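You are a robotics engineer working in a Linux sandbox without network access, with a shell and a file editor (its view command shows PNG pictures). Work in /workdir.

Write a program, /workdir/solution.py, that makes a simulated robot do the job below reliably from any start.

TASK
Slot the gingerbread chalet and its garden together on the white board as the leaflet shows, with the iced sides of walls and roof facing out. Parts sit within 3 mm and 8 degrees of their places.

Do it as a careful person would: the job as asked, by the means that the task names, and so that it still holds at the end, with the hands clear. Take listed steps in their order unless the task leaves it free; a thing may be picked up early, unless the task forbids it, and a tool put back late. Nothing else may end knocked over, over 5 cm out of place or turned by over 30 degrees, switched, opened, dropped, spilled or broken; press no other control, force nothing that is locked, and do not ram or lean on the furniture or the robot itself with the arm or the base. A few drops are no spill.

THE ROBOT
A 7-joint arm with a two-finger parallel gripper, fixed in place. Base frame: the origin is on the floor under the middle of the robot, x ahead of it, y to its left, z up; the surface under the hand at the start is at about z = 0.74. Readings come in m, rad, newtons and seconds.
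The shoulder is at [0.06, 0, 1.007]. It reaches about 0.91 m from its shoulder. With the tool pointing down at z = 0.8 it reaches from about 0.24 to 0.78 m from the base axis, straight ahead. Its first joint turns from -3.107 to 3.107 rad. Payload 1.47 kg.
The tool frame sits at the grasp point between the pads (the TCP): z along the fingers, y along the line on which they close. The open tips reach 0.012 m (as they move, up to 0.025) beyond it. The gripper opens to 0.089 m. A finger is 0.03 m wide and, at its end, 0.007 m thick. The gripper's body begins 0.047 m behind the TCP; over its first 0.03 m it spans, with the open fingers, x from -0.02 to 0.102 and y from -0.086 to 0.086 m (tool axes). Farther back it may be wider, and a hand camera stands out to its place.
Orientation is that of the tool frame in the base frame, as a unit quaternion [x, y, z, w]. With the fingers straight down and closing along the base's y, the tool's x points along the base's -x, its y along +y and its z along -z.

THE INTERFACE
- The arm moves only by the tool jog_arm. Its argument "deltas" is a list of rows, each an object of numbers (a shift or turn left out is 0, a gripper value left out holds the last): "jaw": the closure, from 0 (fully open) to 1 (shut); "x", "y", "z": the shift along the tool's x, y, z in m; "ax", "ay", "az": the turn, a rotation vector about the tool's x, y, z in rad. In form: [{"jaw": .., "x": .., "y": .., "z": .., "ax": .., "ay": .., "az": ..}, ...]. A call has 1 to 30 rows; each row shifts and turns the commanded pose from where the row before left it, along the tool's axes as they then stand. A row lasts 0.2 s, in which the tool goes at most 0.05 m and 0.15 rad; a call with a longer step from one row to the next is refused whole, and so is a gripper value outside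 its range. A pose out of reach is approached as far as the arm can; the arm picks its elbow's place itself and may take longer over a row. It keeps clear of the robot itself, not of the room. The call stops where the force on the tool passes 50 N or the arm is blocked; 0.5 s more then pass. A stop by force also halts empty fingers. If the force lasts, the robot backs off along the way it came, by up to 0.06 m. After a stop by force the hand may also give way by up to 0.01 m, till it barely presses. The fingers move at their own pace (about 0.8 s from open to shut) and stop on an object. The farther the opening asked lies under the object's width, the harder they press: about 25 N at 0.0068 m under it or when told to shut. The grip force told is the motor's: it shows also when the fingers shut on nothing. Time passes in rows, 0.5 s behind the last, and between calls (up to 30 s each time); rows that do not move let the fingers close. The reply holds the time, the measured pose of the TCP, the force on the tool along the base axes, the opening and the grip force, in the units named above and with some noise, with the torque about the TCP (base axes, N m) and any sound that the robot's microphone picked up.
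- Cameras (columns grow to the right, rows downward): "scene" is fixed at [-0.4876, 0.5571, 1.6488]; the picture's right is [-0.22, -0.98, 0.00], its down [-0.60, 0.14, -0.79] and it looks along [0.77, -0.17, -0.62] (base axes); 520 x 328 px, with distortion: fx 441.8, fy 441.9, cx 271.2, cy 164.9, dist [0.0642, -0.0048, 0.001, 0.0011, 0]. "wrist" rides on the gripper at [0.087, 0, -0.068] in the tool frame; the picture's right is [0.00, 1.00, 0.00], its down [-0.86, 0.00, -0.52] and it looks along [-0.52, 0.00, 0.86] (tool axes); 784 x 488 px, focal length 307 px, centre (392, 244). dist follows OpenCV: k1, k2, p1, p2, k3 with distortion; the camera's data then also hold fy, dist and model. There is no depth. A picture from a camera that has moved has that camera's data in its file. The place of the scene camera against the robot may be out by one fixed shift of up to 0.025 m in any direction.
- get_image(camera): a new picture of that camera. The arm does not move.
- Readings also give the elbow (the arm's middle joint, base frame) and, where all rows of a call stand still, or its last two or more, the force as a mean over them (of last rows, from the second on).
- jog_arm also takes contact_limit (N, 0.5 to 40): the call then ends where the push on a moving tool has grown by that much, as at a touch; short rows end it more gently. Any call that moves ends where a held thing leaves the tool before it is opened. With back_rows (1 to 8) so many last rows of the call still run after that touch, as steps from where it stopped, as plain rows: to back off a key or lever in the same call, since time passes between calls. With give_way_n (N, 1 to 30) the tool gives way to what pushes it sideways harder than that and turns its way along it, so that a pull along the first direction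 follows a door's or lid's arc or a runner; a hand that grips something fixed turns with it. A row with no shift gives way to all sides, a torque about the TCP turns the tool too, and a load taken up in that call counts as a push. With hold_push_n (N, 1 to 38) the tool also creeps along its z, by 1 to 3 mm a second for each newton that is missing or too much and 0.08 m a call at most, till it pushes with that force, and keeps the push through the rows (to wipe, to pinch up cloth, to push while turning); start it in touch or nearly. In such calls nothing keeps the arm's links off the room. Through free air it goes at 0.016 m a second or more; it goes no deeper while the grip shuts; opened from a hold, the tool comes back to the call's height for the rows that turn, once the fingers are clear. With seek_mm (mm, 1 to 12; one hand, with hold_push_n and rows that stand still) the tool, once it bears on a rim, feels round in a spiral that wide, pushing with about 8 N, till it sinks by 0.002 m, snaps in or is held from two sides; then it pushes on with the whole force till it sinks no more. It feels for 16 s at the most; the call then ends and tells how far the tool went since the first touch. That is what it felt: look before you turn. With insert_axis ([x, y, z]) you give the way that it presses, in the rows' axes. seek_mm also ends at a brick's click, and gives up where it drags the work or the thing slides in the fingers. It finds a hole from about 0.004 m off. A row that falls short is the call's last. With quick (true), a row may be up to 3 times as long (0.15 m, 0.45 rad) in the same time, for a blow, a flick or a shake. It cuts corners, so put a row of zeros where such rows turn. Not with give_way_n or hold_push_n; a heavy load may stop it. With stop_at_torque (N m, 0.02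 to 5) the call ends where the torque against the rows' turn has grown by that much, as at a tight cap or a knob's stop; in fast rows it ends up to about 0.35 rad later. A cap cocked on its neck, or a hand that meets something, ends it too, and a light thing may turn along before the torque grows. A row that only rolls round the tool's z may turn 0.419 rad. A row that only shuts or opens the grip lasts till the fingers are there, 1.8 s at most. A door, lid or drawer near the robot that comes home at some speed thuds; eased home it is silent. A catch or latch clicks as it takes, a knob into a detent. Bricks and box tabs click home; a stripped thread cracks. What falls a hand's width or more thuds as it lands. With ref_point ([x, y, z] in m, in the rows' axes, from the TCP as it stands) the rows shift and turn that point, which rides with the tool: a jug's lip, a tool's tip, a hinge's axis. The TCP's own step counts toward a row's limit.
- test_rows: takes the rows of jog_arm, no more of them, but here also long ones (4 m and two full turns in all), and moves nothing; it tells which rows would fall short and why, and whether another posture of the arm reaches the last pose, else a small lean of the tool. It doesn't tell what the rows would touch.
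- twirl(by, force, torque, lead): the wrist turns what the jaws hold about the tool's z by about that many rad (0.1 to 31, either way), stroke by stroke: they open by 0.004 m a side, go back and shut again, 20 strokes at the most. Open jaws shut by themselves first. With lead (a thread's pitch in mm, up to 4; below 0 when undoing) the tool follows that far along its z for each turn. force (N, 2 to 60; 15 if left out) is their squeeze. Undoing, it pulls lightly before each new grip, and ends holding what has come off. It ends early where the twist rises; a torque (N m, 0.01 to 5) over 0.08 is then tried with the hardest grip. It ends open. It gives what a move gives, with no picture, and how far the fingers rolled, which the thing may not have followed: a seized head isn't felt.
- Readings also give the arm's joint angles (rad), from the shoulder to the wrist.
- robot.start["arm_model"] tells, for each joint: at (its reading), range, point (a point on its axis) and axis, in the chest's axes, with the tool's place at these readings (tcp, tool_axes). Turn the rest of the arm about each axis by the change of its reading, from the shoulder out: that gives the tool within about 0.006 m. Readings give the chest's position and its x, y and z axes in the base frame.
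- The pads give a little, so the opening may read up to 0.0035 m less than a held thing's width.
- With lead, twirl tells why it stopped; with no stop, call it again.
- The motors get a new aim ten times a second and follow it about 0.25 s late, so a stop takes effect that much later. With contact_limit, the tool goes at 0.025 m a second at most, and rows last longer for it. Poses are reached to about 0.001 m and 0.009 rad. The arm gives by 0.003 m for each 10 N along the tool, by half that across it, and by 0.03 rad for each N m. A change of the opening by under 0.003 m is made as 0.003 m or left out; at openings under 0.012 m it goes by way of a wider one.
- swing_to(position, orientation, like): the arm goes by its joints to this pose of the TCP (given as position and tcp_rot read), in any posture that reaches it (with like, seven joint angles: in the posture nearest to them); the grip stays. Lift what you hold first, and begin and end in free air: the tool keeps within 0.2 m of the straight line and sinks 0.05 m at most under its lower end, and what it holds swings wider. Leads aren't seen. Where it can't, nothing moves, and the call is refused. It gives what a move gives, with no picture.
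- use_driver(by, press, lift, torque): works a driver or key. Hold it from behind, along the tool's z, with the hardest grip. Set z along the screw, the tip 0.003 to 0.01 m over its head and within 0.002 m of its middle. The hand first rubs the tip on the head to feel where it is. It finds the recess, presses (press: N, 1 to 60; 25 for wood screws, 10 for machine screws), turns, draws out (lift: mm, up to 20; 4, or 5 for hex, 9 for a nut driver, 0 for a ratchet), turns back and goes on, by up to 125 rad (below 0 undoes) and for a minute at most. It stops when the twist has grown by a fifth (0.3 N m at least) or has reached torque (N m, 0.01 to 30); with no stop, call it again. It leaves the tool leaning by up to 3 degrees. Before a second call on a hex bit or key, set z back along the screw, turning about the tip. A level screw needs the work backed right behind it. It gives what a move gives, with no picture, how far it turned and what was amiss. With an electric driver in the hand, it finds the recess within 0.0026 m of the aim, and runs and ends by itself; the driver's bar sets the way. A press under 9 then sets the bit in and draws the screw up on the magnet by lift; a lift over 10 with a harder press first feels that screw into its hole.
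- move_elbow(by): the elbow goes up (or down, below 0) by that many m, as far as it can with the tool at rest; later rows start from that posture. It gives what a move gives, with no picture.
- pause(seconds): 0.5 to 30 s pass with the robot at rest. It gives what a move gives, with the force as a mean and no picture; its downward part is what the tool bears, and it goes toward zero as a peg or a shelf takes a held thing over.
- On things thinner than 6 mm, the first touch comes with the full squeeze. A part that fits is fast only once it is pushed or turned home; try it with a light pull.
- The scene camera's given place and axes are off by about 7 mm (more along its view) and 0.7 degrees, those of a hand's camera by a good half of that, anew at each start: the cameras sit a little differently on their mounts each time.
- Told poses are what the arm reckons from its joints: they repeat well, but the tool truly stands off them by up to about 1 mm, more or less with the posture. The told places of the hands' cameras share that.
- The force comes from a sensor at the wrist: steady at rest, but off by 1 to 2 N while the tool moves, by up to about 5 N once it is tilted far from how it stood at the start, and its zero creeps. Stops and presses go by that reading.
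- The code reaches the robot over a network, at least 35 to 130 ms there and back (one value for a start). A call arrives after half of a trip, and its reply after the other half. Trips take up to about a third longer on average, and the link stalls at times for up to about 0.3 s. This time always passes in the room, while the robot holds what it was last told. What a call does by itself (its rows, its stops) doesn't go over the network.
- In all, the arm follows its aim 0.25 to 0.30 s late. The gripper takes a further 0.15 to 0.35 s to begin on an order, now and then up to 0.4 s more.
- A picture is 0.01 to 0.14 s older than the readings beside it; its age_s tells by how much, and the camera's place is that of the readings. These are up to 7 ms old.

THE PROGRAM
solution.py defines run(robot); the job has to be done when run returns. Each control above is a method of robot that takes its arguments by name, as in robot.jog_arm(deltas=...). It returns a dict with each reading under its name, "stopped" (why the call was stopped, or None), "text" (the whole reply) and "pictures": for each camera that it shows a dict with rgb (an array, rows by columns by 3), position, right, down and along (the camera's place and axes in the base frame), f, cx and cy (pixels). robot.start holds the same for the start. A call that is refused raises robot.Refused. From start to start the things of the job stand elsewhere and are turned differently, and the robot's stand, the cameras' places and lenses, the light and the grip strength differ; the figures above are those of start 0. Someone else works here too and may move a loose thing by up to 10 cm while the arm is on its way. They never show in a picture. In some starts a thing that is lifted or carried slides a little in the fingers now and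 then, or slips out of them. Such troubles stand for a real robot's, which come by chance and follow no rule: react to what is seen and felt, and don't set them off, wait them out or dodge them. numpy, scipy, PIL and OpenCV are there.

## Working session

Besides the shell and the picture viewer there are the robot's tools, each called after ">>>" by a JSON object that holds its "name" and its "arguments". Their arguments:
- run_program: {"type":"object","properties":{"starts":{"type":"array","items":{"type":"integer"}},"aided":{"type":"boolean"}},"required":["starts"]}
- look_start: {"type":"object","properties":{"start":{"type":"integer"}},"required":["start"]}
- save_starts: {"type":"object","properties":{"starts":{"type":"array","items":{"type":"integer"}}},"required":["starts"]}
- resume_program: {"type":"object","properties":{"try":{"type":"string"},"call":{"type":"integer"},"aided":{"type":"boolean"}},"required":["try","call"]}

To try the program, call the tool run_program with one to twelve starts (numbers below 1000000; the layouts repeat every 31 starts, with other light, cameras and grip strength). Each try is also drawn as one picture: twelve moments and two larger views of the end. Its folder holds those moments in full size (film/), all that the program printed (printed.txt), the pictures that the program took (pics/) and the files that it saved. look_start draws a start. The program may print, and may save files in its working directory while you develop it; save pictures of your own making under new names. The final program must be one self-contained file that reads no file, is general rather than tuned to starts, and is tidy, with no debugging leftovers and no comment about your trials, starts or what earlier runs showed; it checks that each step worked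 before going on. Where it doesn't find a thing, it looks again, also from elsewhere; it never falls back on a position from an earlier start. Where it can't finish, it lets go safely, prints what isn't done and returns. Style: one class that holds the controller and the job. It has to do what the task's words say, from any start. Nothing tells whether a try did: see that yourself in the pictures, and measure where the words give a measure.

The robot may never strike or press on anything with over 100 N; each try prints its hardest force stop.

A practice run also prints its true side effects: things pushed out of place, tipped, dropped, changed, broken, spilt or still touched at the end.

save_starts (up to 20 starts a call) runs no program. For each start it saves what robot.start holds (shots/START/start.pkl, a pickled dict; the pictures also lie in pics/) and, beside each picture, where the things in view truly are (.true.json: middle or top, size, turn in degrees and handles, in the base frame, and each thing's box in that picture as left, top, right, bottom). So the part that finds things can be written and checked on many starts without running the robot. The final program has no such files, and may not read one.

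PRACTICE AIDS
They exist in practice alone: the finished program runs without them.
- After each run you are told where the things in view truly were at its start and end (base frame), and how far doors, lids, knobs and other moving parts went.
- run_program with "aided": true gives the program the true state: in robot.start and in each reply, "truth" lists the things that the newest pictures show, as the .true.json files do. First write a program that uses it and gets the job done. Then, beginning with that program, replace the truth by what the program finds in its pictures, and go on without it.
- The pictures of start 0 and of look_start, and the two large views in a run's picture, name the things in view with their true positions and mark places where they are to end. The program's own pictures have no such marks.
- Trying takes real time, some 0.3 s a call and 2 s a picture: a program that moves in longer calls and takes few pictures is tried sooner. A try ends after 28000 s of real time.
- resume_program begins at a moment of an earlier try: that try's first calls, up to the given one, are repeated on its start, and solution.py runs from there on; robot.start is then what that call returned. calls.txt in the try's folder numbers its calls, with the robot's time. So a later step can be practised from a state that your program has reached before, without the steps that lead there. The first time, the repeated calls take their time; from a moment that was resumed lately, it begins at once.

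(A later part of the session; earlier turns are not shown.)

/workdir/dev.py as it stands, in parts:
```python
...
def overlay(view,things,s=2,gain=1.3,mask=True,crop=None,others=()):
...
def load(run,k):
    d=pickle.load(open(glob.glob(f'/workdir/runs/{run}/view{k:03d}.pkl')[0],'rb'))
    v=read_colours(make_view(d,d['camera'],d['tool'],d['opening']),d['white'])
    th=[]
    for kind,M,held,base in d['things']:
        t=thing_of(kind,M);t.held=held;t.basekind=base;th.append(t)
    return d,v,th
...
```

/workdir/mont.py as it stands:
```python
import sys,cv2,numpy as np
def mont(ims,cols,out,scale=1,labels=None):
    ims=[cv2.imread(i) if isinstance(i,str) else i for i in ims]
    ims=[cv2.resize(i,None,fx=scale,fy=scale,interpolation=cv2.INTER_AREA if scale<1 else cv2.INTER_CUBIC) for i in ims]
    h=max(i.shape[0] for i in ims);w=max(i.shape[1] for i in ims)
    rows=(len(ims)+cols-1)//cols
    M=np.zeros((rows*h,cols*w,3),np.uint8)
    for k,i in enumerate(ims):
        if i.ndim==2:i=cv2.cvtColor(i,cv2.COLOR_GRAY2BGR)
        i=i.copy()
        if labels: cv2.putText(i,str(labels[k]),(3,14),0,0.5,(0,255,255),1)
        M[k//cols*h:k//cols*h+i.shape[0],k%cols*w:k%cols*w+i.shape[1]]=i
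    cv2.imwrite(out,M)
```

>>> {"name": "run_program", "arguments": {"starts": [206,211,212,213,214,215,216,217], "aided": true}}

```text
start 206: the program ran to its end; ended at 1893 s after 1555 calls; force stops 0; side effects: none; picture: runs/039_start206/film.png
truly, at the start (base frame, m): gingerbread board middle [0.334, 0.342, 0.748], turned -43.0 degrees; gingerbread side wall middle [0.088, 0.465, 0.783], turned -56.0 degrees; gingerbread gable middle [0.162, 0.515, 0.798], turned -56.0 degrees; gingerbread side wall middle [0.125, 0.49, 0.783], turned -56.0 degrees; gingerbread gable middle [0.199, 0.541, 0.798], turned -56.0 degrees; gingerbread roof plank middle [0.306, 0.17, 0.744], turned -131.0 degrees; gingerbread roof plank middle [0.443, 0.079, 0.744], turned 24.0 degrees; gingerbread roof plank middle [0.495, 0.185, 0.744], turned 46.0 degrees; gingerbread roof plank middle [0.598, 0.325, 0.744], turned -154.0 degrees; sugar ridge beam middle [0.625, 0.165, 0.746], turned 36.0 degrees; red-dotted fir half middle [0.267, 0.638, 0.789], turned -44.0 degrees; white-dotted fir half middle [0.317, 0.589, 0.784], turned -44.0 degrees; red-dotted fir half middle [0.367, 0.54, 0.789], turned -44.0 degrees; white-dotted fir half middle [0.417, 0.491, 0.784], turned -44.0 degrees; gingerbread chimney middle [0.262, 0.19, 0.767], turned -164.0 degrees; marzipan toadstool middle [0.659, 0.238, 0.759], turned -110.0 degrees
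truly, at the end (base frame, m): gingerbread board middle [0.334, 0.342, 0.748], turned -43.0 degrees; gingerbread side wall middle [0.317, 0.392, 0.777], turned -133.0 degrees; gingerbread gable middle [0.321, 0.33, 0.802], turned -43.0 degrees; gingerbread side wall middle [0.384, 0.329, 0.777], turned 47.0 degrees; gingerbread gable middle [0.379, 0.391, 0.802], turned 137.0 degrees; gingerbread roof plank middle [0.37, 0.342, 0.834], turned -43.0 degrees; gingerbread roof plank middle [0.39, 0.322, 0.819], turned -43.0 degrees; gingerbread roof plank middle [0.31, 0.399, 0.819], turned 137.0 degrees; gingerbread roof plank middle [0.331, 0.379, 0.834], turned -43.0 degrees; sugar ridge beam middle [0.35, 0.36, 0.845], turned -43.0 degrees; red-dotted fir half middle [0.361, 0.23, 0.783], turned -44.0 degrees; white-dotted fir half middle [0.22, 0.364, 0.788], turned 46.0 degrees; red-dotted fir half middle [0.22, 0.363, 0.783], turned -44.0 degrees; white-dotted fir half middle [0.361, 0.23, 0.788], turned -133.0 degrees; gingerbread chimney middle [0.35, 0.36, 0.862], turned 47.0 degrees; marzipan toadstool middle [0.311, 0.265, 0.766], turned -32.0 degrees
the plank is not where it was
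the plank slipped out of the fingers
the plank slipped out of the fingers
the plank does not go in
done

start 211: the program ran to its end; ended at 1554 s after 1280 calls; force stops 0; side effects: none; picture: runs/039_start211/film.png
truly, at the start (base frame, m): gingerbread board middle [0.287, 0.383, 0.748], turned 140.0 degrees; gingerbread side wall middle [0.047, 0.501, 0.783], turned -43.0 degrees; gingerbread gable middle [0.108, 0.567, 0.798], turned -43.0 degrees; gingerbread side wall middle [0.078, 0.534, 0.783], turned -43.0 degrees; gingerbread gable middle [0.139, 0.6, 0.798], turned -43.0 degrees; gingerbread roof plank middle [0.428, 0.129, 0.744], turned 32.0 degrees; gingerbread roof plank middle [0.461, 0.193, 0.744], turned 39.0 degrees; gingerbread roof plank middle [0.49, 0.266, 0.744], turned 49.0 degrees; gingerbread roof plank middle [0.533, 0.314, 0.744], turned 37.0 degrees; sugar ridge beam middle [0.617, 0.389, 0.746], turned -66.0 degrees; red-dotted fir half middle [0.329, 0.673, 0.789], turned -49.0 degrees; white-dotted fir half middle [0.376, 0.62, 0.784], turned -49.0 degrees; red-dotted fir half middle [0.422, 0.568, 0.789], turned -49.0 degrees; white-dotted fir half middle [0.468, 0.515, 0.784], turned -49.0 degrees; gingerbread chimney middle [0.36, 0.72, 0.75], turned 43.0 degrees; marzipan toadstool middle [0.463, 0.388, 0.759], turned 91.0 degrees
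truly, at the end (base frame, m): gingerbread board middle [0.287, 0.383, 0.748], turned 140.0 degrees; gingerbread side wall middle [0.236, 0.394, 0.777], turned -130.0 degrees; gingerbread gable middle [0.299, 0.396, 0.802], turned 140.0 degrees; gingerbread side wall middle [0.306, 0.334, 0.777], turned 50.0 degrees; gingerbread gable middle [0.244, 0.332, 0.802], turned -40.0 degrees; gingerbread roof plank middle [0.292, 0.346, 0.834], turned -41.0 degrees; gingerbread roof plank middle [0.251, 0.382, 0.834], turned -41.0 degrees; gingerbread roof plank middle [0.314, 0.328, 0.819], turned 139.0 degrees; gingerbread roof plank middle [0.229, 0.4, 0.819], turned -41.0 degrees; sugar ridge beam middle [0.272, 0.364, 0.845], turned -41.0 degrees; red-dotted fir half middle [0.253, 0.493, 0.783], turned 140.0 degrees; white-dotted fir half middle [0.253, 0.493, 0.788], turned -130.0 degrees; white-dotted fir half middle [0.401, 0.367, 0.788], turned 50.0 degrees; gingerbread chimney middle [0.272, 0.363, 0.862], turned 50.0 degrees; marzipan toadstool middle [0.306, 0.461, 0.766], turned 81.0 degrees; wall holder middle [0.093, 0.55, 0.751], turned -43.0 degrees
done

start 212: the program ran to its end; ended at 1367 s after 1087 calls; force stops 0; side effects: none; picture: runs/039_start212/film.png
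truly, at the start (base frame, m): gingerbread board middle [0.396, 0.257, 0.748], turned -129.0 degrees; gingerbread side wall middle [0.201, 0.346, 0.783], turned -39.0 degrees; gingerbread gable middle [0.257, 0.416, 0.798], turned -39.0 degrees; gingerbread side wall middle [0.229, 0.381, 0.783], turned -39.0 degrees; gingerbread gable middle [0.285, 0.452, 0.798], turned -39.0 degrees; gingerbread roof plank middle [0.456, 0.039, 0.744], turned 46.0 degrees; gingerbread roof plank middle [0.55, 0.058, 0.744], turned 41.0 degrees; gingerbread roof plank middle [0.62, 0.082, 0.744], turned 44.0 degrees; gingerbread roof plank middle [0.74, 0.218, 0.744], turned 172.0 degrees; sugar ridge beam middle [0.663, 0.116, 0.746], turned -144.0 degrees; red-dotted fir half middle [0.379, 0.548, 0.789], turned -40.0 degrees; white-dotted fir half middle [0.433, 0.503, 0.784], turned -40.0 degrees; red-dotted fir half middle [0.486, 0.458, 0.789], turned -40.0 degrees; white-dotted fir half middle [0.54, 0.413, 0.784], turned -40.0 degrees; gingerbread chimney middle [0.602, 0.102, 0.767], turned 162.0 degrees; marzipan toadstool middle [0.614, 0.181, 0.759], turned -101.0 degrees
truly, at the end (base frame, m): gingerbread board middle [0.396, 0.257, 0.748], turned -129.0 degrees; gingerbread side wall middle [0.445, 0.277, 0.777], turned 140.0 degrees; gingerbread gable middle [0.448, 0.215, 0.802], turned 50.0 degrees; gingerbread side wall middle [0.386, 0.206, 0.777], turned -40.0 degrees; gingerbread gable middle [0.383, 0.268, 0.802], turned -130.0 degrees; gingerbread roof plank middle [0.432, 0.263, 0.834], turned -130.0 degrees; gingerbread roof plank middle [0.451, 0.284, 0.819], turned -130.0 degrees; gingerbread roof plank middle [0.398, 0.221, 0.834], turned -130.0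 degrees; gingerbread roof plank middle [0.38, 0.199, 0.819], turned -130.0 degrees; sugar ridge beam middle [0.416, 0.241, 0.845], turned 51.0 degrees; red-dotted fir half middle [0.41, 0.371, 0.783], turned 50.0 degrees; white-dotted fir half middle [0.41, 0.371, 0.788], turned -40.0 degrees; red-dotted fir half middle [0.286, 0.221, 0.783], turned -129.0 degrees; white-dotted fir half middle [0.287, 0.222, 0.788], turned -39.0 degrees; gingerbread chimney middle [0.416, 0.242, 0.862], turned 141.0 degrees; marzipan toadstool middle [0.317, 0.275, 0.766], turned -19.0 degrees
done

start 213: the program ran to its end; ended at 1378 s after 1069 calls; force stops 0; side effects: none; picture: runs/039_start213/film.png
truly, at the start (base frame, m): gingerbread board middle [0.401, -0.059, 0.748], turned -92.0 degrees; gingerbread side wall middle [0.373, 0.167, 0.783], turned -81.0 degrees; gingerbread gable middle [0.462, 0.181, 0.798], turned -81.0 degrees; gingerbread side wall middle [0.418, 0.174, 0.783], turned -81.0 degrees; gingerbread gable middle [0.507, 0.188, 0.798], turned -81.0 degrees; gingerbread roof plank middle [0.299, -0.291, 0.744], turned 0.0 degrees; gingerbread roof plank middle [0.364, -0.325, 0.744], turned -8.0 degrees; gingerbread roof plank middle [0.424, -0.297, 0.744], turned 4.0 degrees; gingerbread roof plank middle [0.547, -0.28, 0.744], turned 73.0 degrees; sugar ridge beam middle [0.526, -0.417, 0.746], turned -137.0 degrees; red-dotted fir half middle [0.615, 0.155, 0.789], turned -83.0 degrees; white-dotted fir half middle [0.624, 0.085, 0.784], turned -83.0 degrees; red-dotted fir half middle [0.632, 0.016, 0.789], turned -83.0 degrees; white-dotted fir half middle [0.64, -0.054, 0.784], turned -83.0 degrees; gingerbread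 chimney middle [0.362, -0.293, 0.767], turned 55.0 degrees; marzipan toadstool middle [0.653, -0.231, 0.759], turned -128.0 degrees
truly, at the end (base frame, m): gingerbread board middle [0.401, -0.059, 0.748], turned -92.0 degrees; gingerbread side wall middle [0.425, -0.106, 0.777], turned -2.0 degrees; gingerbread gable middle [0.385, -0.059, 0.802], turned -92.0 degrees; gingerbread side wall middle [0.428, -0.014, 0.777], turned 178.0 degrees; gingerbread gable middle [0.469, -0.061, 0.802], turned 88.0 degrees; gingerbread roof plank middle [0.428, -0.033, 0.834], turned 88.0 degrees; gingerbread roof plank middle [0.426, -0.087, 0.834], turned -92.0 degrees; gingerbread roof plank middle [0.425, -0.116, 0.819], turned 88.0 degrees; gingerbread roof plank middle [0.428, -0.004, 0.819], turned 88.0 degrees; sugar ridge beam middle [0.427, -0.06, 0.845], turned -91.0 degrees; red-dotted fir half middle [0.342, 0.04, 0.783], turned 88.0 degrees; white-dotted fir half middle [0.342, 0.04, 0.788], turned 178.0 degrees; red-dotted fir half middle [0.337, -0.154, 0.783], turned 88.0 degrees; white-dotted fir half middle [0.337, -0.154, 0.788], turned 178.0 degrees; gingerbread chimney middle [0.428, -0.06, 0.862], turned -91.0 degrees; marzipan toadstool middle [0.329, -0.093, 0.766], turned -40.0 degrees
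done

start 214: the program ran to its end; ended at 1713 s after 1525 calls; force stops 0; side effects: none; picture: runs/039_start214/film.png
truly, at the start (base frame, m): gingerbread board middle [0.427, 0.068, 0.748], turned -94.0 degrees; gingerbread side wall middle [0.327, 0.3, 0.783], turned -82.0 degrees; gingerbread gable middle [0.416, 0.313, 0.798], turned -82.0 degrees; gingerbread side wall middle [0.371, 0.306, 0.783], turned -82.0 degrees; gingerbread gable middle [0.46, 0.319, 0.798], turned -82.0 degrees; gingerbread roof plank middle [0.272, -0.084, 0.744], turned 10.0 degrees; gingerbread roof plank middle [0.303, -0.269, 0.744], turned -162.0 degrees; gingerbread roof plank middle [0.391, -0.182, 0.744], turned -9.0 degrees; gingerbread roof plank middle [0.554, -0.14, 0.744], turned 91.0 degrees; sugar ridge beam middle [0.705, -0.167, 0.746], turned -82.0 degrees; red-dotted fir half middle [0.601, 0.336, 0.789], turned -88.0 degrees; white-dotted fir half middle [0.604, 0.266, 0.784], turned -88.0 degrees; red-dotted fir half middle [0.607, 0.196, 0.789], turned -88.0 degrees; white-dotted fir half middle [0.609, 0.127, 0.784], turned -88.0 degrees; gingerbread chimney middle [0.395, -0.232, 0.767], turned -105.0 degrees; marzipan toadstool middle [0.507, -0.187, 0.759], turned 60.0 degrees
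truly, at the end (base frame, m): gingerbread board middle [0.427, 0.069, 0.748], turned -94.0 degrees; gingerbread side wall middle [0.455, 0.113, 0.777], turned 176.0 degrees; gingerbread gable middle [0.41, 0.07, 0.802], turned -94.0 degrees; gingerbread side wall middle [0.449, 0.021, 0.777], turned -4.0 degrees; gingerbread gable middle [0.494, 0.064, 0.802], turned 86.0 degrees; gingerbread roof plank middle [0.448, 0.012, 0.819], turned 86.0 degrees; gingerbread roof plank middle [0.453, 0.094, 0.834], turned -94.0 degrees; gingerbread roof plank middle [0.45, 0.04, 0.834], turned -94.0 degrees; gingerbread roof plank middle [0.455, 0.123, 0.819], turned 86.0 degrees; sugar ridge beam middle [0.453, 0.067, 0.845], turned -94.0 degrees; red-dotted fir half middle [0.358, -0.024, 0.783], turned -94.0 degrees; white-dotted fir half middle [0.37, 0.17, 0.788], turned 176.0 degrees; red-dotted fir half middle [0.371, 0.169, 0.783], turned -94.0 degrees; white-dotted fir half middle [0.359, -0.024, 0.788], turned 176.0 degrees; gingerbread chimney middle [0.453, 0.067, 0.862], turned 86.0 degrees; marzipan toadstool middle [0.352, 0.038, 0.766], turned -152.0 degrees
done

start 215: the program ran to its end; ended at 1526 s after 1115 calls; force stops 0; side effects: none; picture: runs/039_start215/film.png
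truly, at the start (base frame, m): gingerbread board middle [0.447, 0.077, 0.748], turned -89.0 degrees; gingerbread side wall middle [0.349, 0.305, 0.783], turned -86.0 degrees; gingerbread gable middle [0.439, 0.312, 0.798], turned -86.0 degrees; gingerbread side wall middle [0.394, 0.308, 0.783], turned -86.0 degrees; gingerbread gable middle [0.484, 0.315, 0.798], turned -86.0 degrees; gingerbread roof plank middle [0.313, -0.179, 0.744], turned 178.0 degrees; gingerbread roof plank middle [0.293, -0.003, 0.744], turned 176.0 degrees; gingerbread roof plank middle [0.637, -0.195, 0.744], turned -10.0 degrees; gingerbread roof plank middle [0.425, -0.132, 0.744], turned 131.0 degrees; sugar ridge beam middle [0.537, -0.157, 0.746], turned 4.0 degrees; red-dotted fir half middle [0.597, 0.305, 0.789], turned -90.0 degrees; white-dotted fir half middle [0.597, 0.235, 0.784], turned -90.0 degrees; red-dotted fir half middle [0.597, 0.165, 0.789], turned -90.0 degrees; white-dotted fir half middle [0.597, 0.095, 0.784], turned -90.0 degrees; gingerbread chimney middle [0.658, -0.071, 0.759], turned -103.0 degrees; marzipan toadstool middle [0.657, 0.16, 0.759], turned -117.0 degrees
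truly, at the end (base frame, m): gingerbread board middle [0.447, 0.077, 0.748], turned -89.0 degrees; gingerbread side wall middle [0.472, 0.124, 0.777], turned -179.0 degrees; gingerbread gable middle [0.431, 0.078, 0.802], turned -89.0 degrees; gingerbread side wall middle [0.473, 0.032, 0.777], turned 1.0 degrees; gingerbread gable middle [0.515, 0.079, 0.802], turned 91.0 degrees; gingerbread roof plank middle [0.474, 0.052, 0.834], turned 91.0 degrees; gingerbread roof plank middle [0.472, 0.134, 0.819], turned -89.0 degrees; gingerbread roof plank middle [0.473, 0.106, 0.834], turned -89.0 degrees; gingerbread roof plank middle [0.474, 0.023, 0.819], turned 91.0 degrees; sugar ridge beam middle [0.473, 0.079, 0.845], turned -89.0 degrees; red-dotted fir half middle [0.387, -0.02, 0.783], turned -89.0 degrees; white-dotted fir half middle [0.384, 0.174, 0.788], turned -179.0 degrees; red-dotted fir half middle [0.384, 0.173, 0.783], turned -89.0 degrees; white-dotted fir half middle [0.387, -0.02, 0.788], turned 1.0 degrees; gingerbread chimney middle [0.473, 0.078, 0.862], turned 91.0 degrees; marzipan toadstool middle [0.376, 0.041, 0.766], turned 94.0 degrees
the toadstool is not where it was
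the toadstool is not where it was
the toadstool is not where it was
the toadstool slipped out of the fingers
done

start 216: the program ran to its end; ended at 1355 s after 1055 calls; force stops 0; side effects: none; picture: runs/039_start216/film.png
truly, at the start (base frame, m): gingerbread board middle [0.477, 0.297, 0.748], turned -45.0 degrees; gingerbread side wall middle [0.276, 0.479, 0.783], turned -45.0 degrees; gingerbread gable middle [0.34, 0.543, 0.798], turned -45.0 degrees; gingerbread side wall middle [0.308, 0.511, 0.783], turned -45.0 degrees; gingerbread gable middle [0.371, 0.574, 0.798], turned -45.0 degrees; gingerbread roof plank middle [0.564, 0.059, 0.744], turned -113.0 degrees; gingerbread roof plank middle [0.619, 0.114, 0.744], turned 45.0 degrees; gingerbread roof plank middle [0.667, 0.17, 0.744], turned 45.0 degrees; gingerbread roof plank middle [0.796, 0.253, 0.744], turned 54.0 degrees; sugar ridge beam middle [0.787, 0.158, 0.746], turned -125.0 degrees; red-dotted fir half middle [0.448, 0.617, 0.789], turned -48.0 degrees; white-dotted fir half middle [0.494, 0.564, 0.784], turned -48.0 degrees; red-dotted fir half middle [0.541, 0.512, 0.789], turned -48.0 degrees; white-dotted fir half middle [0.587, 0.459, 0.784], turned -48.0 degrees; gingerbread chimney middle [0.577, 0.416, 0.759], turned -134.0 degrees; marzipan toadstool middle [0.672, 0.255, 0.759], turned 138.0 degrees
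truly, at the end (base frame, m): gingerbread board middle [0.477, 0.297, 0.748], turned -45.0 degrees; gingerbread side wall middle [0.527, 0.282, 0.777], turned 45.0 degrees; gingerbread gable middle [0.465, 0.285, 0.802], turned -45.0 degrees; gingerbread side wall middle [0.463, 0.347, 0.777], turned -135.0 degrees; gingerbread gable middle [0.525, 0.345, 0.802], turned 135.0 degrees; gingerbread roof plank middle [0.476, 0.334, 0.834], turned -45.0 degrees; gingerbread roof plank middle [0.535, 0.276, 0.819], turned 135.0 degrees; gingerbread roof plank middle [0.455, 0.354, 0.819], turned 135.0 degrees; gingerbread roof plank middle [0.514, 0.296, 0.834], turned 135.0 degrees; sugar ridge beam middle [0.495, 0.315, 0.845], turned -45.0 degrees; red-dotted fir half middle [0.502, 0.185, 0.783], turned -45.0 degrees; white-dotted fir half middle [0.502, 0.185, 0.788], turned -135.0 degrees; red-dotted fir half middle [0.365, 0.323, 0.783], turned -45.0 degrees; white-dotted fir half middle [0.365, 0.323, 0.788], turned -135.0 degrees; gingerbread chimney middle [0.496, 0.315, 0.862], turned 135.0 degrees; marzipan toadstool middle [0.451, 0.221, 0.766], turned 91.0 degrees
done

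start 217: the program ran to its end; ended at 1213 s after 1016 calls; force stops 0; side effects: none; picture: runs/039_start217/film.png
truly, at the start (base frame, m): gingerbread board middle [0.462, 0.318, 0.748], turned -46.0 degrees; gingerbread side wall middle [0.201, 0.411, 0.783], turned -29.0 degrees; gingerbread gable middle [0.245, 0.49, 0.798], turned -29.0 degrees; gingerbread side wall middle [0.223, 0.45, 0.783], turned -29.0 degrees; gingerbread gable middle [0.267, 0.529, 0.798], turned -29.0 degrees; gingerbread roof plank middle [0.573, -0.007, 0.744], turned 64.0 degrees; gingerbread roof plank middle [0.553, 0.107, 0.744], turned 43.0 degrees; gingerbread roof plank middle [0.607, 0.149, 0.744], turned 47.0 degrees; gingerbread roof plank middle [0.707, 0.284, 0.744], turned 51.0 degrees; sugar ridge beam middle [0.782, 0.15, 0.746], turned 31.0 degrees; red-dotted fir half middle [0.354, 0.64, 0.789], turned -46.0 degrees; white-dotted fir half middle [0.402, 0.59, 0.784], turned -46.0 degrees; red-dotted fir half middle [0.451, 0.54, 0.789], turned -46.0 degrees; white-dotted fir half middle [0.5, 0.489, 0.784], turned -46.0 degrees; gingerbread chimney middle [0.428, 0.481, 0.759], turned 127.0 degrees; marzipan toadstool middle [0.643, 0.233, 0.759], turned -168.0 degrees
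truly, at the end (base frame, m): gingerbread board middle [0.462, 0.318, 0.748], turned -46.0 degrees; gingerbread side wall middle [0.512, 0.302, 0.777], turned 44.0 degrees; gingerbread gable middle [0.45, 0.307, 0.802], turned -46.0 degrees; gingerbread side wall middle [0.448, 0.369, 0.777], turned -136.0 degrees; gingerbread gable middle [0.511, 0.365, 0.802], turned 134.0 degrees; gingerbread roof plank middle [0.462, 0.355, 0.834], turned 134.0 degrees; gingerbread roof plank middle [0.518, 0.295, 0.819], turned 134.0 degrees; gingerbread roof plank middle [0.442, 0.376, 0.819], turned 134.0 degrees; gingerbread roof plank middle [0.499, 0.316, 0.834], turned 134.0 degrees; sugar ridge beam middle [0.481, 0.336, 0.845], turned 134.0 degrees; red-dotted fir half middle [0.485, 0.205, 0.783], turned -46.0 degrees; white-dotted fir half middle [0.351, 0.345, 0.788], turned 44.0 degrees; red-dotted fir half middle [0.351, 0.344, 0.783], turned -46.0 degrees; white-dotted fir half middle [0.485, 0.204, 0.788], turned 44.0 degrees; gingerbread chimney middle [0.481, 0.336, 0.862], turned 43.0 degrees; marzipan toadstool middle [0.435, 0.242, 0.766], turned 147.0 degrees
done
```

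```bash
cd /workdir; cat lg.sh; for n in 206 211 212 213 214 215 216 217; do echo "== $n"; grep -E 'DOWN|TROUBLE|PRESSED|EARLY|STOPOVER|TURNOVER|DRAG' runs/039_start$n/log.txt | awk '{ if ($2=="DOWN") printf "%s:%s ", substr($3,1,2), $(NF-2); else printf "[%s %s %s %s] ", $1,$2,$3,$4 }'; echo; done
```

```text
#!/bin/bash
# lg.sh RUN T0 T1 [pattern]
f=/workdir/runs/$1/log.txt
awk -v a=$2 -v b=$3 '$1>=a && $1<=b' $f | grep -E "${4:-.}" | sed -E 's/np\.float64//g; s/ +/ /g; s/\[ /[/g' | cut -c1-${W:-150}
== 206
wa:-0.78 wa:-0.45 ga:0.75 ga:0.39 [525.5 TROUBLE the plank] [603.5 EARLY stopped in] [604.5 TROUBLE the plank] pl:0.07 [743.0 EARLY stopped in] [744.0 TROUBLE the plank] pl:-0.95 pl:5.96 ch:-0.78 pl:6.86 pl:7.31 pl:7.24 pl:7.25 pl:7.16 pl:7.33 pl:7.15 pl:7.42 pl:7.73 [1209.1 TROUBLE the plank] pl:4.09 be:-1.66 ch:-0.38 re:1.44 re:0.74 wh:11.08 wh:11.18 to:-0.0 [1869.2 PRESSED -1.1 ] 
== 211
wa:-0.16 wa:-0.49 ga:-0.89 ga:0.89 pl:-1.31 pl:-1.85 pl:4.49 pl:3.83 be:-1.76 [897.9 TURNOVER None ] [897.9 STOPOVER (np.float64(2.7202757641028747), np.float64(0.3845308993961121),] ch:0.34 ch:1.66 re:1.24 re:0.89 wh:11.24 wh:11.5 to:1.21 
== 212
wa:-0.46 wa:-0.38 ga:0.63 ga:0.22 pl:-0.85 pl:-1.33 pl:6.01 ch:-0.78 pl:3.2 be:-1.07 ch:-0.15 re:1.32 re:-0.13 wh:11.52 wh:11.55 to:0.89 
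== 213
wa:-1.32 wa:-0.68 ga:0.23 ga:0.99 pl:-1.02 pl:-0.76 pl:6.06 ch:-0.31 pl:4.97 be:-1.61 ch:0.25 re:0.73 re:0.38 wh:12.73 wh:11.98 to:1.45 
== 214
wa:-1.94 wa:-0.76 ga:0.44 ga:25.75 ga:-0.16 pl:-1.73 pl:-0.95 pl:5.36 ch:-1.18 pl:4.5 be:5.95 be:6.82 be:-1.95 ch:7.71 ch:-0.0 [1194.0 PRESSED -0.92 ] re:1.1 re:0.52 wh:12.85 wh:31.24 wh:11.89 to:0.58 
== 215
wa:-0.07 wa:-0.22 ga:0.42 ga:0.44 pl:-1.41 pl:-0.83 pl:4.51 pl:4.65 be:-1.19 ch:0.09 re:0.92 re:0.56 wh:11.85 wh:12.22 [1105.6 TROUBLE the toadstool] [1152.7 TURNOVER None ] [1152.7 STOPOVER (np.float64(0.3046238786310841), 0.0,] [1186.3 EARLY stopped in] [1186.3 TROUBLE the toadstool] [1204.1 TURNOVER None ] [1204.1 STOPOVER (np.float64(0.30422791416700107), 0.0,] [1244.2 EARLY stopped in] [1244.2 TROUBLE the toadstool] [1262.1 TURNOVER None ] [1262.1 STOPOVER (np.float64(0.3049335647599869), 0.0,] [1321.2 TROUBLE the toadstool] [1338.7 TURNOVER None ] [1338.7 STOPOVER (np.float64(0.3073528250755116), 0.0,] to:0.03 
== 216
wa:-0.76 wa:7.79 wa:6.68 wa:0.14 ga:-0.46 ga:0.64 pl:-0.69 pl:-0.25 pl:5.79 [691.8 DRAG [-0.06 0.] pl:4.07 be:-1.73 ch:-0.1 re:0.41 re:0.19 wh:12.06 wh:10.58 to:0.27 
== 217
wa:-1.17 wa:-0.43 ga:0.69 ga:1.11 pl:-1.21 pl:-0.79 pl:4.69 pl:6.79 pl:7.31 pl:6.64 be:-1.63 ch:0.19 re:1.31 re:0.42 wh:12.63 wh:11.84 to:0.63 
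```

View /workdir/runs/039_start206/film.png

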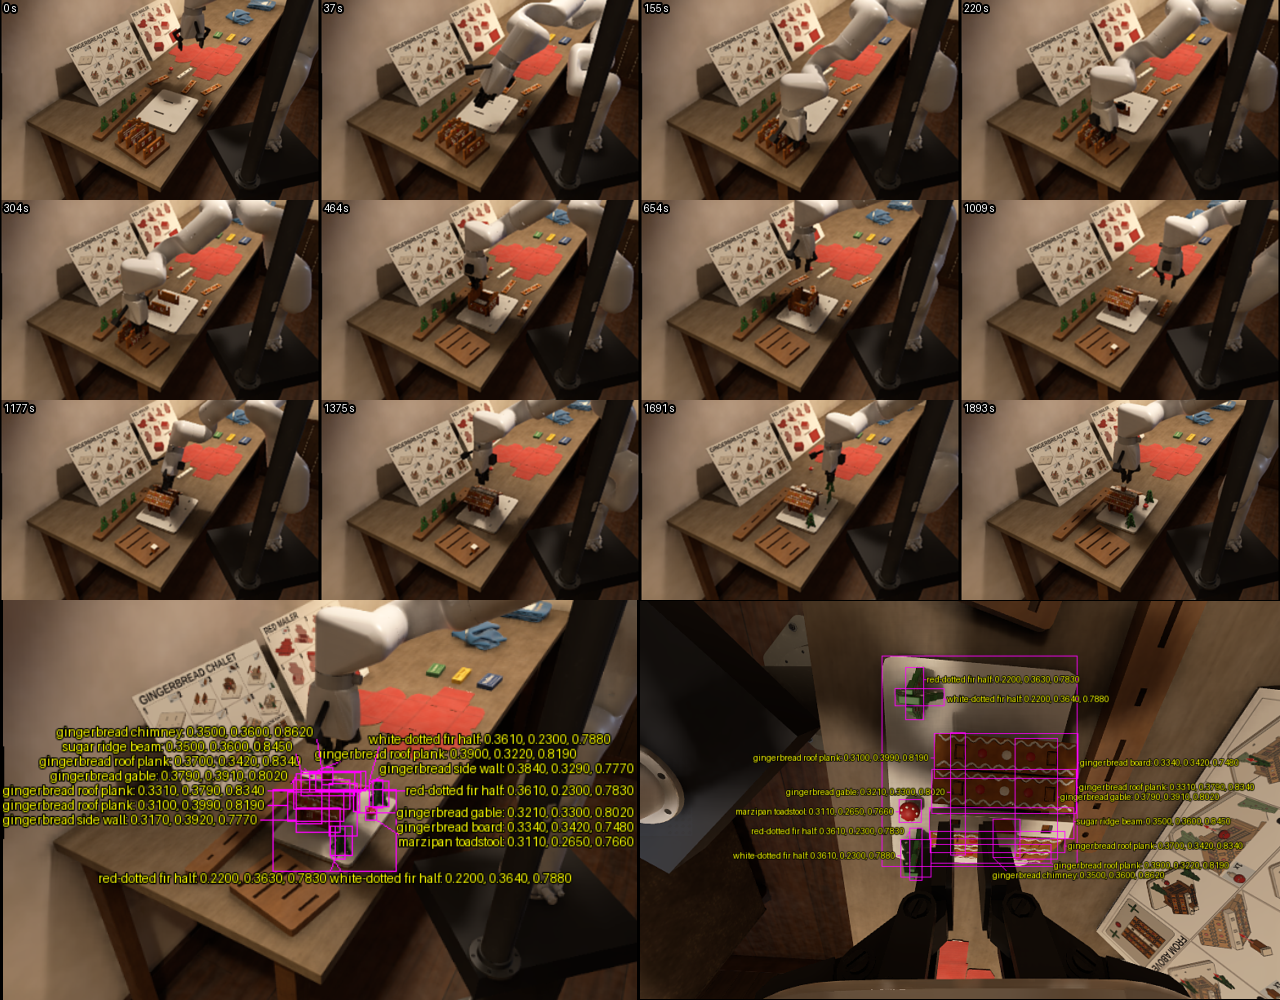

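```bash
cd /workdir && W=210 ./lg.sh 039_start215 1085 1400 'PLAN|TROUBLE|STOPOVER|confirm|clasp|DOWN|EARLY|pick|track|hold|view' | grep -v 'view' | head -60; grep -n 'stopped' runs/039_start215/calls.txt | head -5 | cut -c1-400
```

```text
1086.2 track board [0.28 -0.18 0.05 2.02 -2.41 -8.51] 398 0.96 True
1086.2 DOWN white_fir [0. 0. 0.] 12.22 short 14.0
1089.6 track board [-0.75 0.53 -0.44 -3.13 3.77 7.96] 1037 0.86 True
1089.6 PLAN toadstool 2.81 0.0 [-0. -0. 0.04 -1.83 -2.38 0.16] board
1100.3 track toadstool [0.02 0.09 -0. 0.38 0.07 1.3 ] 44 0.87 True
1100.3 pick err [0.4 0.7 0.8] tilt 0 yaw -117.0
1105.6 track toadstool [0.03 -0.03 -0. 0.38 0.06 1.58] 98 0.43 False
1105.6 track toadstool [0.01 0.05 -0. 0.36 0.06 7.02] 98 0.42 False
1105.6 TROUBLE the toadstool is not where it was
1127.6 confirm toadstool 1.3 [0.7 0.23 0.75] [-0.96 0. 0.29] err [1. 0.4 1. ] tilt 73 yaw -170.0 None
1152.7 confirm toadstool 1.3 [0.7 0.23 0.75] [-0.96 0. 0.29] err [0.8 0.3 0.6] tilt 73 yaw -170.0 None
1152.7 STOPOVER ((0.3046238786310841), 0.0, (0.025402529228802262), array([0., 0., 1.]), array([0.29327572, 0.00740704, 0.7477723 ]))
1177.5 track toadstool [0.05 0.04 0. 0.48 -0. 4.31] 63 0.94 True
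1177.5 pick err [0.9 0.3 0.6] tilt 73 yaw -170.0
1183.3 track toadstool [-0.12 0.17 0.08 1.01 0.01 1.28] 123 0.92 True
1183.3 pick err [0.7 0.5 0.7] tilt 73 yaw -170.0
1186.3 EARLY stopped in row 5: the force on the tool changed by as much as was asked; the commanded pose now lies on the row's line, as far along as the tool got [] [0.67 1.03 -0.53 1.15 0.52 1.08 1.68] 34.0 0.
1186.3 TROUBLE the toadstool is not where it was
1204.1 confirm toadstool 1.32 [0.7 0.23 0.75] [-0.96 -0. 0.29] err [0.8 0.2 0.3] tilt 73 yaw -170.0 None
1204.1 STOPOVER ((0.30422791416700107), 0.0, (0.025402835516916022), array([0., 0., 1.]), array([0.29329586, 0.00740518, 0.7477703 ]))
1235.6 track toadstool [0. 0.12 0.01 0.5 -0.01 4.44] 63 0.92 True
1235.6 pick err [0.8 0.3 0.3] tilt 73 yaw -170.0
1241.4 track toadstool [-0.2 0.18 0.08 1.2 -0. 7.07] 123 0.89 True
1241.4 pick err [0.6 0.5 0.4] tilt 73 yaw -170.0
1244.2 EARLY stopped in row 5: the force on the tool changed by as much as was asked; the commanded pose now lies on the row's line, as far along as the tool got [] [0.66 1.03 -0.52 1.16 0.5 1.08 1.68] 34.0 0.0
1244.2 TROUBLE the toadstool is not where it was
1262.1 confirm toadstool 1.32 [0.7 0.23 0.75] [-0.96 0. 0.29] err [0.9 0.4 0.7] tilt 73 yaw -170.0 None
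1262.1 STOPOVER ((0.3049335647599869), 0.0, (0.025402808500194607), array([0., 0., 1.]), array([0.29329544, 0.00740589, 0.74777248]))
1298.0 track toadstool [-0.06 -0.03 0.01 0.47 -0.01 4.96] 63 0.95 True
1298.0 pick err [0.9 0.3 0.7] tilt 73 yaw -170.0
1303.8 track toadstool [-0.26 0.07 0.03 0.97 -0. 5.44] 123 0.89 True
1303.8 pick err [0.6 0.4 0.8] tilt 73 yaw -170.0
1318.0 clasp 24.8 2.7 [-0.19 -0.18 1.35]
1321.2 hold? 23.6 0.0
1321.2 TROUBLE the toadstool slipped out of the fingers
1338.7 confirm toadstool 1.28 [0.69 0.23 0.75] [-0.96 0. 0.29] err [0.7 0.8 0.2] tilt 73 yaw -171.0 None
1338.7 STOPOVER ((0.3073528250755116), 0.0, (0.025391179934906694), array([0., 0., 1.]), array([0.29363722, 0.00737915, 0.74777232]))
1367.8 track toadstool [-0.23 -0.14 0. 0.49 -0.03 4.12] 63 0.88 True
1367.8 pick err [0.4 0.7 0.2] tilt 73 yaw -171.0
1373.6 track toadstool [-0.08 0.22 0.08 1.02 -0.04 3.68] 125 0.82 True
1373.6 pick err [0.3 0.9 0.3] tilt 73 yaw -171.0
1381.0 clasp 24.0 14.5 [0.33 -0.26 1.08]
1383.2 clasp 24.8 2.4 [0.26 -0.24 1.05]
```

```bash
cd /workdir && W=170 ./lg.sh 039_start206 1000 1330 'PLAN|TROUBLE|DOWN|held|pick|anchor' | head -70
```

```text
1008.7 pick err [-0.7 -0.3 0.5] tilt 0 yaw -131.0
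1013.8 pick err [-0.9 -0.2 0.3] tilt 0 yaw -131.0
1028.6 anchor [0.15 0.57 -0.06 1.39 -0.62 -2.84] 55 0.72
1028.6 held err [0.1 0. -0.1] tilt 28 yaw -43.0 board err [0.4 -0.8 0.8] tilt 0 yaw -43.0 to go [0.85 -14.1 52.56 9.55 5.88 3.49]
1030.8 anchor [-0.13 0. -0.07 -0.03 -1.14 0.52] 87 0.8
1030.8 held err [0.2 -0.5 -0. ] tilt 29 yaw -44.0 board err [0.5 -0.7 1.5] tilt 0 yaw -43.0 to go [-0.21 -0.45 26.7 -4.92 0.82 -2.75]
1061.8 anchor [0.53 -0.21 -0.3 2.44 5.01 4.51] 95 0.82
1061.8 held err [0. -0.9 -0.2] tilt 28 yaw -43.0 board err [0.1 -0.6 1.4] tilt 0 yaw -43.0 to go [0.5 0.72 6.86 -8.08 -2.02 -1.62]
1061.8 DOWN plank [0. 0. 0.] 6.86 short 6.0
1063.3 anchor [-0.03 -0.08 -0.3 1.45 -0.84 2.52] 99 0.84
1063.3 held err [0.4 -0.2 0.1] tilt 28 yaw -43.0 board err [0.5 -0.6 1.9] tilt 0 yaw -43.0 to go [0.27 0.61 15.72 -4.35 -8.05 -1.08]
1079.4 anchor [0.32 -0.28 -0.36 4.49 2.83 4.1 ] 82 0.86
1079.4 held err [-0.3 -0.4 0.4] tilt 28 yaw -43.0 board err [-0.1 -0.4 1.4] tilt 0 yaw -43.0 to go [-1.37 0.43 7.31 -7.72 -4. -1.99]
1079.4 DOWN plank [1. 0. 0.] 7.31 short 6.0
1080.8 anchor [0.24 -0.2 -0.25 2.99 1.91 4.1 ] 93 0.8
1080.8 held err [-0.5 -1. 0.6] tilt 28 yaw -43.0 board err [-0.1 -0.6 2. ] tilt 0 yaw -43.0 to go [-1.12 0.57 15.86 -6.8 -7.01 -1.79]
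1098.5 anchor [0.04 0.01 -0.17 0.22 1.76 -1.14] 107 0.85
1098.5 held err [-0.3 -0.9 -0.2] tilt 28 yaw -43.0 board err [-0. -0.3 0.7] tilt 0 yaw -43.0 to go [0.8 0.82 6.98 -17.51 4.98 5.06]
1098.5 DOWN plank [-1. 0. 0.] 7.24 short 6.0
1100.0 anchor [0.33 -0.11 -0.31 2.47 2.68 3.41] 89 0.82
1100.0 held err [0.1 -0.4 0.5] tilt 28 yaw -43.0 board err [0.1 -0.4 1.8] tilt 0 yaw -43.0 to go [1.13 -0.63 15.29 -9.81 3.62 1.55]
1116.4 anchor [0.04 -0.23 -0.43 4.44 1.98 3.28] 95 0.69
1116.4 held err [-0.2 -0.3 0.1] tilt 28 yaw -43.0 board err [-0. -0.4 1.2] tilt 0 yaw -43.0 to go [-0.45 0.76 7.25 -4.92 -1.81 -3.54]
1116.4 DOWN plank [0. 0.9 0. ] 7.25 short 6.0
1117.9 anchor [0.2 -0.16 -0.33 3.89 2.14 4.01] 86 0.79
1117.9 held err [0.3 0. -0.2] tilt 28 yaw -43.0 board err [0.1 -0.3 1.6] tilt 0 yaw -43.0 to go [-0.8 0.22 16.4 -1.95 -3.29 -2.22]
1135.2 anchor [-0.21 0.23 -0.24 0.45 -1.15 -1.86] 96 0.68
1135.2 held err [-0.4 -0.2 -0.4] tilt 28 yaw -43.0 board err [-0.2 -0.4 1.2] tilt 0 yaw -43.0 to go [-0.64 -0.42 6.87 -7.47 -1.48 3.66]
1135.2 DOWN plank [0. -0.9 0. ] 7.16 short 6.0
1136.6 anchor [0.17 -0.15 -0.22 3.13 2.67 4.47] 82 0.84
1136.6 held err [-0.3 -0.1 0.4] tilt 28 yaw -43.0 board err [0.1 -0.4 1.7] tilt 0 yaw -43.0 to go [-0.3 -1.09 15.01 -1.71 0.02 -2.05]
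1155.2 anchor [-0.28 -0. -0.37 -0.28 1.12 0.55] 111 0.75
1155.2 held err [0.3 -0.8 0.5] tilt 28 yaw -42.0 board err [-0.2 -0.3 1.4] tilt 0 yaw -43.0 to go [-0.27 0.89 7.33 -5.45 -8.32 15.34]
1155.2 DOWN plank [0. 0. 11.] 7.33 short 6.0
1156.7 anchor [0.25 -0.07 -0.33 2.18 2.35 2.54] 87 0.81
1156.7 held err [0.2 -1. 0.1] tilt 28 yaw -42.0 board err [0.1 -0.4 1.8] tilt 0 yaw -43.0 to go [-0.65 0.12 16.41 0.28 -7.27 14.12]
1183.7 anchor [0.17 -0.26 -0.39 5.49 4.13 4.05] 98 0.79
1183.7 held err [0.2 -0. 0.1] tilt 28 yaw -44.0 board err [-0.2 -0.3 1. ] tilt 0 yaw -43.0 to go [-0.2 0.29 7.15 -3.51 -2.46 -16.29]
1183.7 DOWN plank [0. 0. -11.] 7.15 short 6.0
1185.1 anchor [0.08 -0.2 -0.2 3.34 3.43 4.39] 84 0.75
1185.1 held err [-0.3 -0.8 0.4] tilt 28 yaw -44.0 board err [-0. -0.3 1.8] tilt 0 yaw -43.0 to go [-6.200e-01 1.000e-02 1.550e+01 7.100e-01 -2.870e+00 -1.758e+01]
1196.2 anchor [0.11 -0.31 -0.29 4.11 3.83 4.74] 89 0.72
1196.2 held err [0.3 -0.6 -0.5] tilt 28 yaw -43.0 board err [0. -0.4 1.4] tilt 0 yaw -43.0 to go [-2.07 0.76 7.42 3.95 0.47 -6.03]
1196.2 DOWN plank [2. 0. 0.] 7.42 short 6.0
1197.6 anchor [0.15 -0.14 -0.3 3.35 2.23 4.41] 88 0.78
1197.6 held err [0. -1. 0.3] tilt 28 yaw -43.0 board err [0.1 -0.6 1.8] tilt 0 yaw -43.0 to go [-2.17 -0.36 16.47 4.79 -1.9 -4.94]
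1207.6 anchor [0.17 -0.18 -0.47 3.17 2.24 3.4 ] 90 0.78
1207.6 held err [0.5 -1.2 -0.3] tilt 29 yaw -43.0 board err [-0.1 -0.6 1.4] tilt 0 yaw -43.0 to go [1.9 0.52 7.73 -9.66 0.63 5.92]
1207.6 DOWN plank [-2. 0. 0.] 7.73 short 6.0
1209.1 TROUBLE the plank does not go in
1264.5 PLAN plank 3.17 6.0 [0. 0. 0.03 0. 3.14 0. ] board
1273.1 pick err [0.2 -0.1 0.4] tilt 0 yaw -131.0
1278.3 pick err [0. -0.3 0.2] tilt 0 yaw -131.0
1293.0 anchor [0.23 0.72 -0.07 1.75 3.08 -0.97] 60 0.68
1293.0 held err [-0.1 -0.3 0.3] tilt 28 yaw -43.0 board err [0.3 -0.3 1.1] tilt 0 yaw -43.0 to go [0.56 -12.05 50.96 3.67 1.37 -0.43]
1295.2 anchor [0.04 -0.01 -0.35 1.53 3.27 1.95] 86 0.73
1295.2 held err [0.2 -0. -0.3] tilt 28 yaw -43.0 board err [0.1 -0.3 1.7] tilt 0 yaw -43.0 to go [0.75 0.95 26.77 4.22 2.43 -1.16]
1313.8 anchor [0.05 -0.11 -0.6 1.84 2.44 5.15] 100 0.74
1313.8 held err [-0.2 -0.4 0. ] tilt 27 yaw -43.0 board err [0.1 -0.2 1.7] tilt 0 yaw -43.0 to go [0.29 -0.24 4.09 -2.12 -20.08 -4.01]
1313.8 DOWN plank [0. 0. 0.] 4.09 short 6.0
1318.4 anchor [-0.15 -0.26 -0.29 -1.58 1.41 -0.74] 111 0.83
1318.4 PLAN beam 1.5 0.0 [-0. 0. 0.03 3.14 -0. -0. ] board
1324.0 pick err [-0.2 0.4 0.7] tilt 0 yaw 36.0
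1329.3 pick err [0.4 0.4 0.7] tilt 0 yaw 36.0
```

```bash
cd /workdir && W=130 ./lg.sh 039_start206 1031 1062 'creep' | tail -22; echo; W=130 ./lg.sh 039_start206 1118 1135 'creep' | tail -10; echo;  W=130 ./lg.sh 039_start206 1295 1314 'creep' | tail -14; W=170 ./lg.sh 039_start206 1013 1030 'creep|clasp|grip';  W=170 ./lg.sh 039_start206 1278 1294 'creep|clasp|grip'; ./lg.sh 039_start215 1183 1200 view;  ./lg.sh 039_start206 1061 1062 view; ./lg.sh 039_start206 1313 1314 view
```

```text
1033.4 creep 9.47 [0.1 0.14 0.01] [0. 0. 0.] 2.6 m
1035.3 creep 8.45 [0.04 0.08 0.01] [0.32 -0.04 -0.41] 2.7 m
1037.1 creep 8.45 [0.43 -0.03 -0.18] [0.32 -0.02 -0.49] 2.6 m
1039.0 creep 8.89 [-0.03 0.01 0.01] [-0.04 0.55 -0.23] 2.5 m
1039.8 creep 7.8 [-0.21 0.47 0.26] [0.12 0.31 -0.18] 2.9 
1040.6 creep 6.05 [-0.12 -0.36 -0.08] [-0. 0.05 -0.04] 3.3 
1041.4 creep 6.17 [-0.08 -0.3 -0.08] [0.1 0.24 -0.24] 3.0 
1043.2 creep 5.27 [-0.5 0.09 0.23] [-0.1 0.4 -0.2] 2.6 m
1045.1 creep 3.82 [-0.01 0.17 0.06] [-0.06 0.27 -0.47] 3.4 m
1045.9 creep 3.82 [-0.01 0.17 0.06] [0.08 0.19 -0.29] 2.9 
1047.9 creep 2.57 [0.35 0.28 -0.04] [-0.01 -0.06 1.14] 3.5 m
1049.8 creep 2.6 [0.05 0.6 0.2 ] [-0.34 0.26 0.24] 2.9 m
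1051.6 creep 2.08 [0.26 -0.09 -0.13] [-0.08 -0.09 -0.11] 3.5 m
1053.5 creep 1.71 [-0.07 0.03 0.04] [-0.37 0. 1.69] 2.9 m
1055.3 creep 1.73 [0.28 0.21 -0.03] [0.41 -0.52 0.26] 3.3 m
1056.1 creep 1.73 [0.49 -0.12 -0.24] [-0.02 -0.13 0.19] 3.0 
1058.0 creep 1.48 [0.21 0.06 -0.06] [0.19 -0.15 1.87] 2.6 m
1059.8 creep 0.81 [-0.01 0.16 0.06] [0.33 -0.23 0.94] 3.0 m
1061.8 creep 0.66 [-0.36 -0.3 0.04] [0.29 -0.88 2.3 ] 2.3 m

1120.9 creep 8.06 [-0.22 0.36 0.22] [0.06 -0.13 -0.3 ] 2.3 
1121.7 creep 7.01 [0.12 0.4 0.1 ] [0.05 0.1 -0.04] 2.1 
1122.5 creep 7.17 [0.07 0.45 0.14] [-0.26 -0.02 -0.03] 3.0 
1124.4 creep 5.86 [-0.28 -0.33 -0.01] [-0.06 0.14 -0.3 ] 3.0 m
1125.2 creep 4.36 [0.2 -0.15 -0.13] [-0.1 -0.35 0.03] 2.7 
1126.0 creep 4.33 [0.19 -0.24 -0.16] [-0.18 -0.28 -0.07] 3.0 
1127.8 creep 3.44 [-0.22 0.45 0.25] [0.5 -0.46 1.35] 3.1 m
1129.7 creep 3.19 [-0.21 0.43 0.24] [1.22 -0.9 1.45] 2.9 m
1131.5 creep 3.11 [0.02 0.18 0.06] [0.22 -0.35 2.65] 2.2 m
1133.4 creep 2.94 [-0.56 0.26 0.32] [0.09 -0.13 2.56] 2.5 m

1298.1 creep 9.34 [0.19 0.25 0.02] [0. 0. 0.] 3.1 m
1298.9 creep 9.15 [-0.17 -0.59 -0.15] [-0.18 -0.2 0.02] 3.1 
1299.7 creep 7.97 [-0.58 -0.31 0.11] [-0.04 -0.06 0.02] 3.5 
1300.5 creep 7.53 [0.36 -0.37 -0.28] [0.16 -0.25 0.21] 2.9 
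1301.3 creep 5.47 [0.05 -0.21 -0.1 ] [0.03 0. -0.03] 3.5 
1303.1 creep 5.17 [0.14 -0.01 -0.06] [0.18 -0.11 -0.2 ] 3.2 m
1303.9 creep 4.4 [-0.12 0.33 0.17] [-0.21 -0.18 -0.18] 3.6 
1304.7 creep 3.55 [0.49 -0.79 -0.48] [-0.17 0.06 0.05] 3.5 
1306.6 creep 2.77 [0.11 -0.34 -0.17] [-0.02 -0.15 0.19] 3.0 m
1307.4 creep 1.23 [0.28 -0.05 -0.13] [-0.03 0.08 0. ] 3.0 
1309.2 creep 0.79 [0.03 -0.01 -0.01] [-0.15 0.07 0.69] 3.0 m
1310.0 creep 0.83 [-0.38 0.21 0.23] [0.08 -0.04 0.1 ] 2.8 
1311.9 creep 0.38 [0.16 0.26 0.03] [0.14 -0.23 1.65] 3.1 m
1313.8 creep 0.2 [-0.23 0.54 0.29] [0.15 0.21 1.57] 3.2 m
1016.7 creep 3.32 [-0.21 -0.47 -0. ] [0. 0. 0.] 0.0 m
1017.5 creep 2.53 [-0.51 -0.37 -0. ] [-0.02 0.08 -0.09] 0.1 
1018.3 creep 1.53 [-0.41 -0.27 -0. ] [0.18 0.26 0.23] 0.1 
1019.1 creep 0.33 [-0.51 -0.36 -0. ] [0.15 0.11 -0.12] 0.0 
1021.0 creep -0.67 [-0.41 -0.26 -0. ] [-0.13 0.13 -0.42] 0.1 m
1022.1 clasp 30.1 3.0 [0.49 0.9 0.12]
1028.6 grip [0.17 0.02 0.16 0.41 -1.04 1.95] 139 0.96 0.93 -0.24
1281.2 creep 3.33 [-0.44 0.12 -0. ] [0. 0. 0.] 0.2 m
1282.0 creep 2.23 [-0.34 0.12 -0. ] [-0.26 -0.06 -0.02] 0.0 
1283.8 creep 0.93 [-0.43 -0.58 -0. ] [-0.3 0.07 -0.1 ] 0.1 m
1284.6 creep 0.13 [0.47 -0.08 0. ] [-0.15 -0.16 -0.1 ] 0.1 
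1286.6 clasp 30.1 3.1 [1.08 0.72 0.41]
1293.0 grip [-0.1 0.02 0.06 0.94 -4.3 1.92] 139 0.96 0.93 -0.23
1183.3 view 112
1193.4 view 113
1197.4 view 114
1199.5 view 115
1061.8 view 90
1313.8 view 115
```

```bash
cd /workdir && cat > t60.py <<'E'
exec(open('/workdir/dev.py').read())
ims=[]
for k in (111,112,113,114):
    d,v,th=load('039_start215',k);ims.append(overlay(v,[],1,1.3,False))
    print(d['tool'])
mont(ims,2,'v/a.png',1)
E
python3 t60.py; W=170 ./lg.sh 039_start215 1303 1322 'creep|clasp|hold' | head -30
```

```text
[[ 0.01 -1.    0.    0.7 ]
 [-1.   -0.01 -0.    0.23]
 [ 0.   -0.   -1.    0.93]
 [ 0.    0.    0.    1.  ]]
[[ 0.01 -1.    0.    0.7 ]
 [-1.   -0.01 -0.    0.23]
 [ 0.   -0.   -1.    0.81]
 [ 0.    0.    0.    1.  ]]
[[ 0.34 -0.94  0.02  0.71]
 [-0.94 -0.34 -0.05  0.19]
 [ 0.05 -0.01 -1.    0.93]
 [ 0.    0.    0.    1.  ]]
[[ 0.94  0.34  0.01  0.71]
 [ 0.34 -0.94 -0.    0.24]
 [ 0.01  0.   -1.    0.93]
 [ 0.    0.    0.    1.  ]]
1307.5 creep 3.83 [-0.01 -0.42 0. ] [0. 0. 0.] 0.0 m
1308.3 creep 2.73 [-0.21 -0.42 0. ] [-0.11 -0.03 -0.05] 0.1 
1310.2 creep 1.83 [-0.21 -0.42 0. ] [-0.36 -0.06 0.23] 0.1 m
1312.1 creep 1.33 [-0.21 -0.42 0. ] [-0.93 -0.1 1.1 ] 0.0 m
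1314.0 creep 0.53 [-0.11 -0.32 0. ] [-1.18 0.03 0.99] 0.2 m
1315.9 creep 0.03 [-0.61 0.48 0. ] [-1.16 0.17 1.56] 0.0 m
1318.0 clasp 24.8 2.7 [-0.19 -0.18 1.35]
1321.2 hold? 23.6 0.0
```

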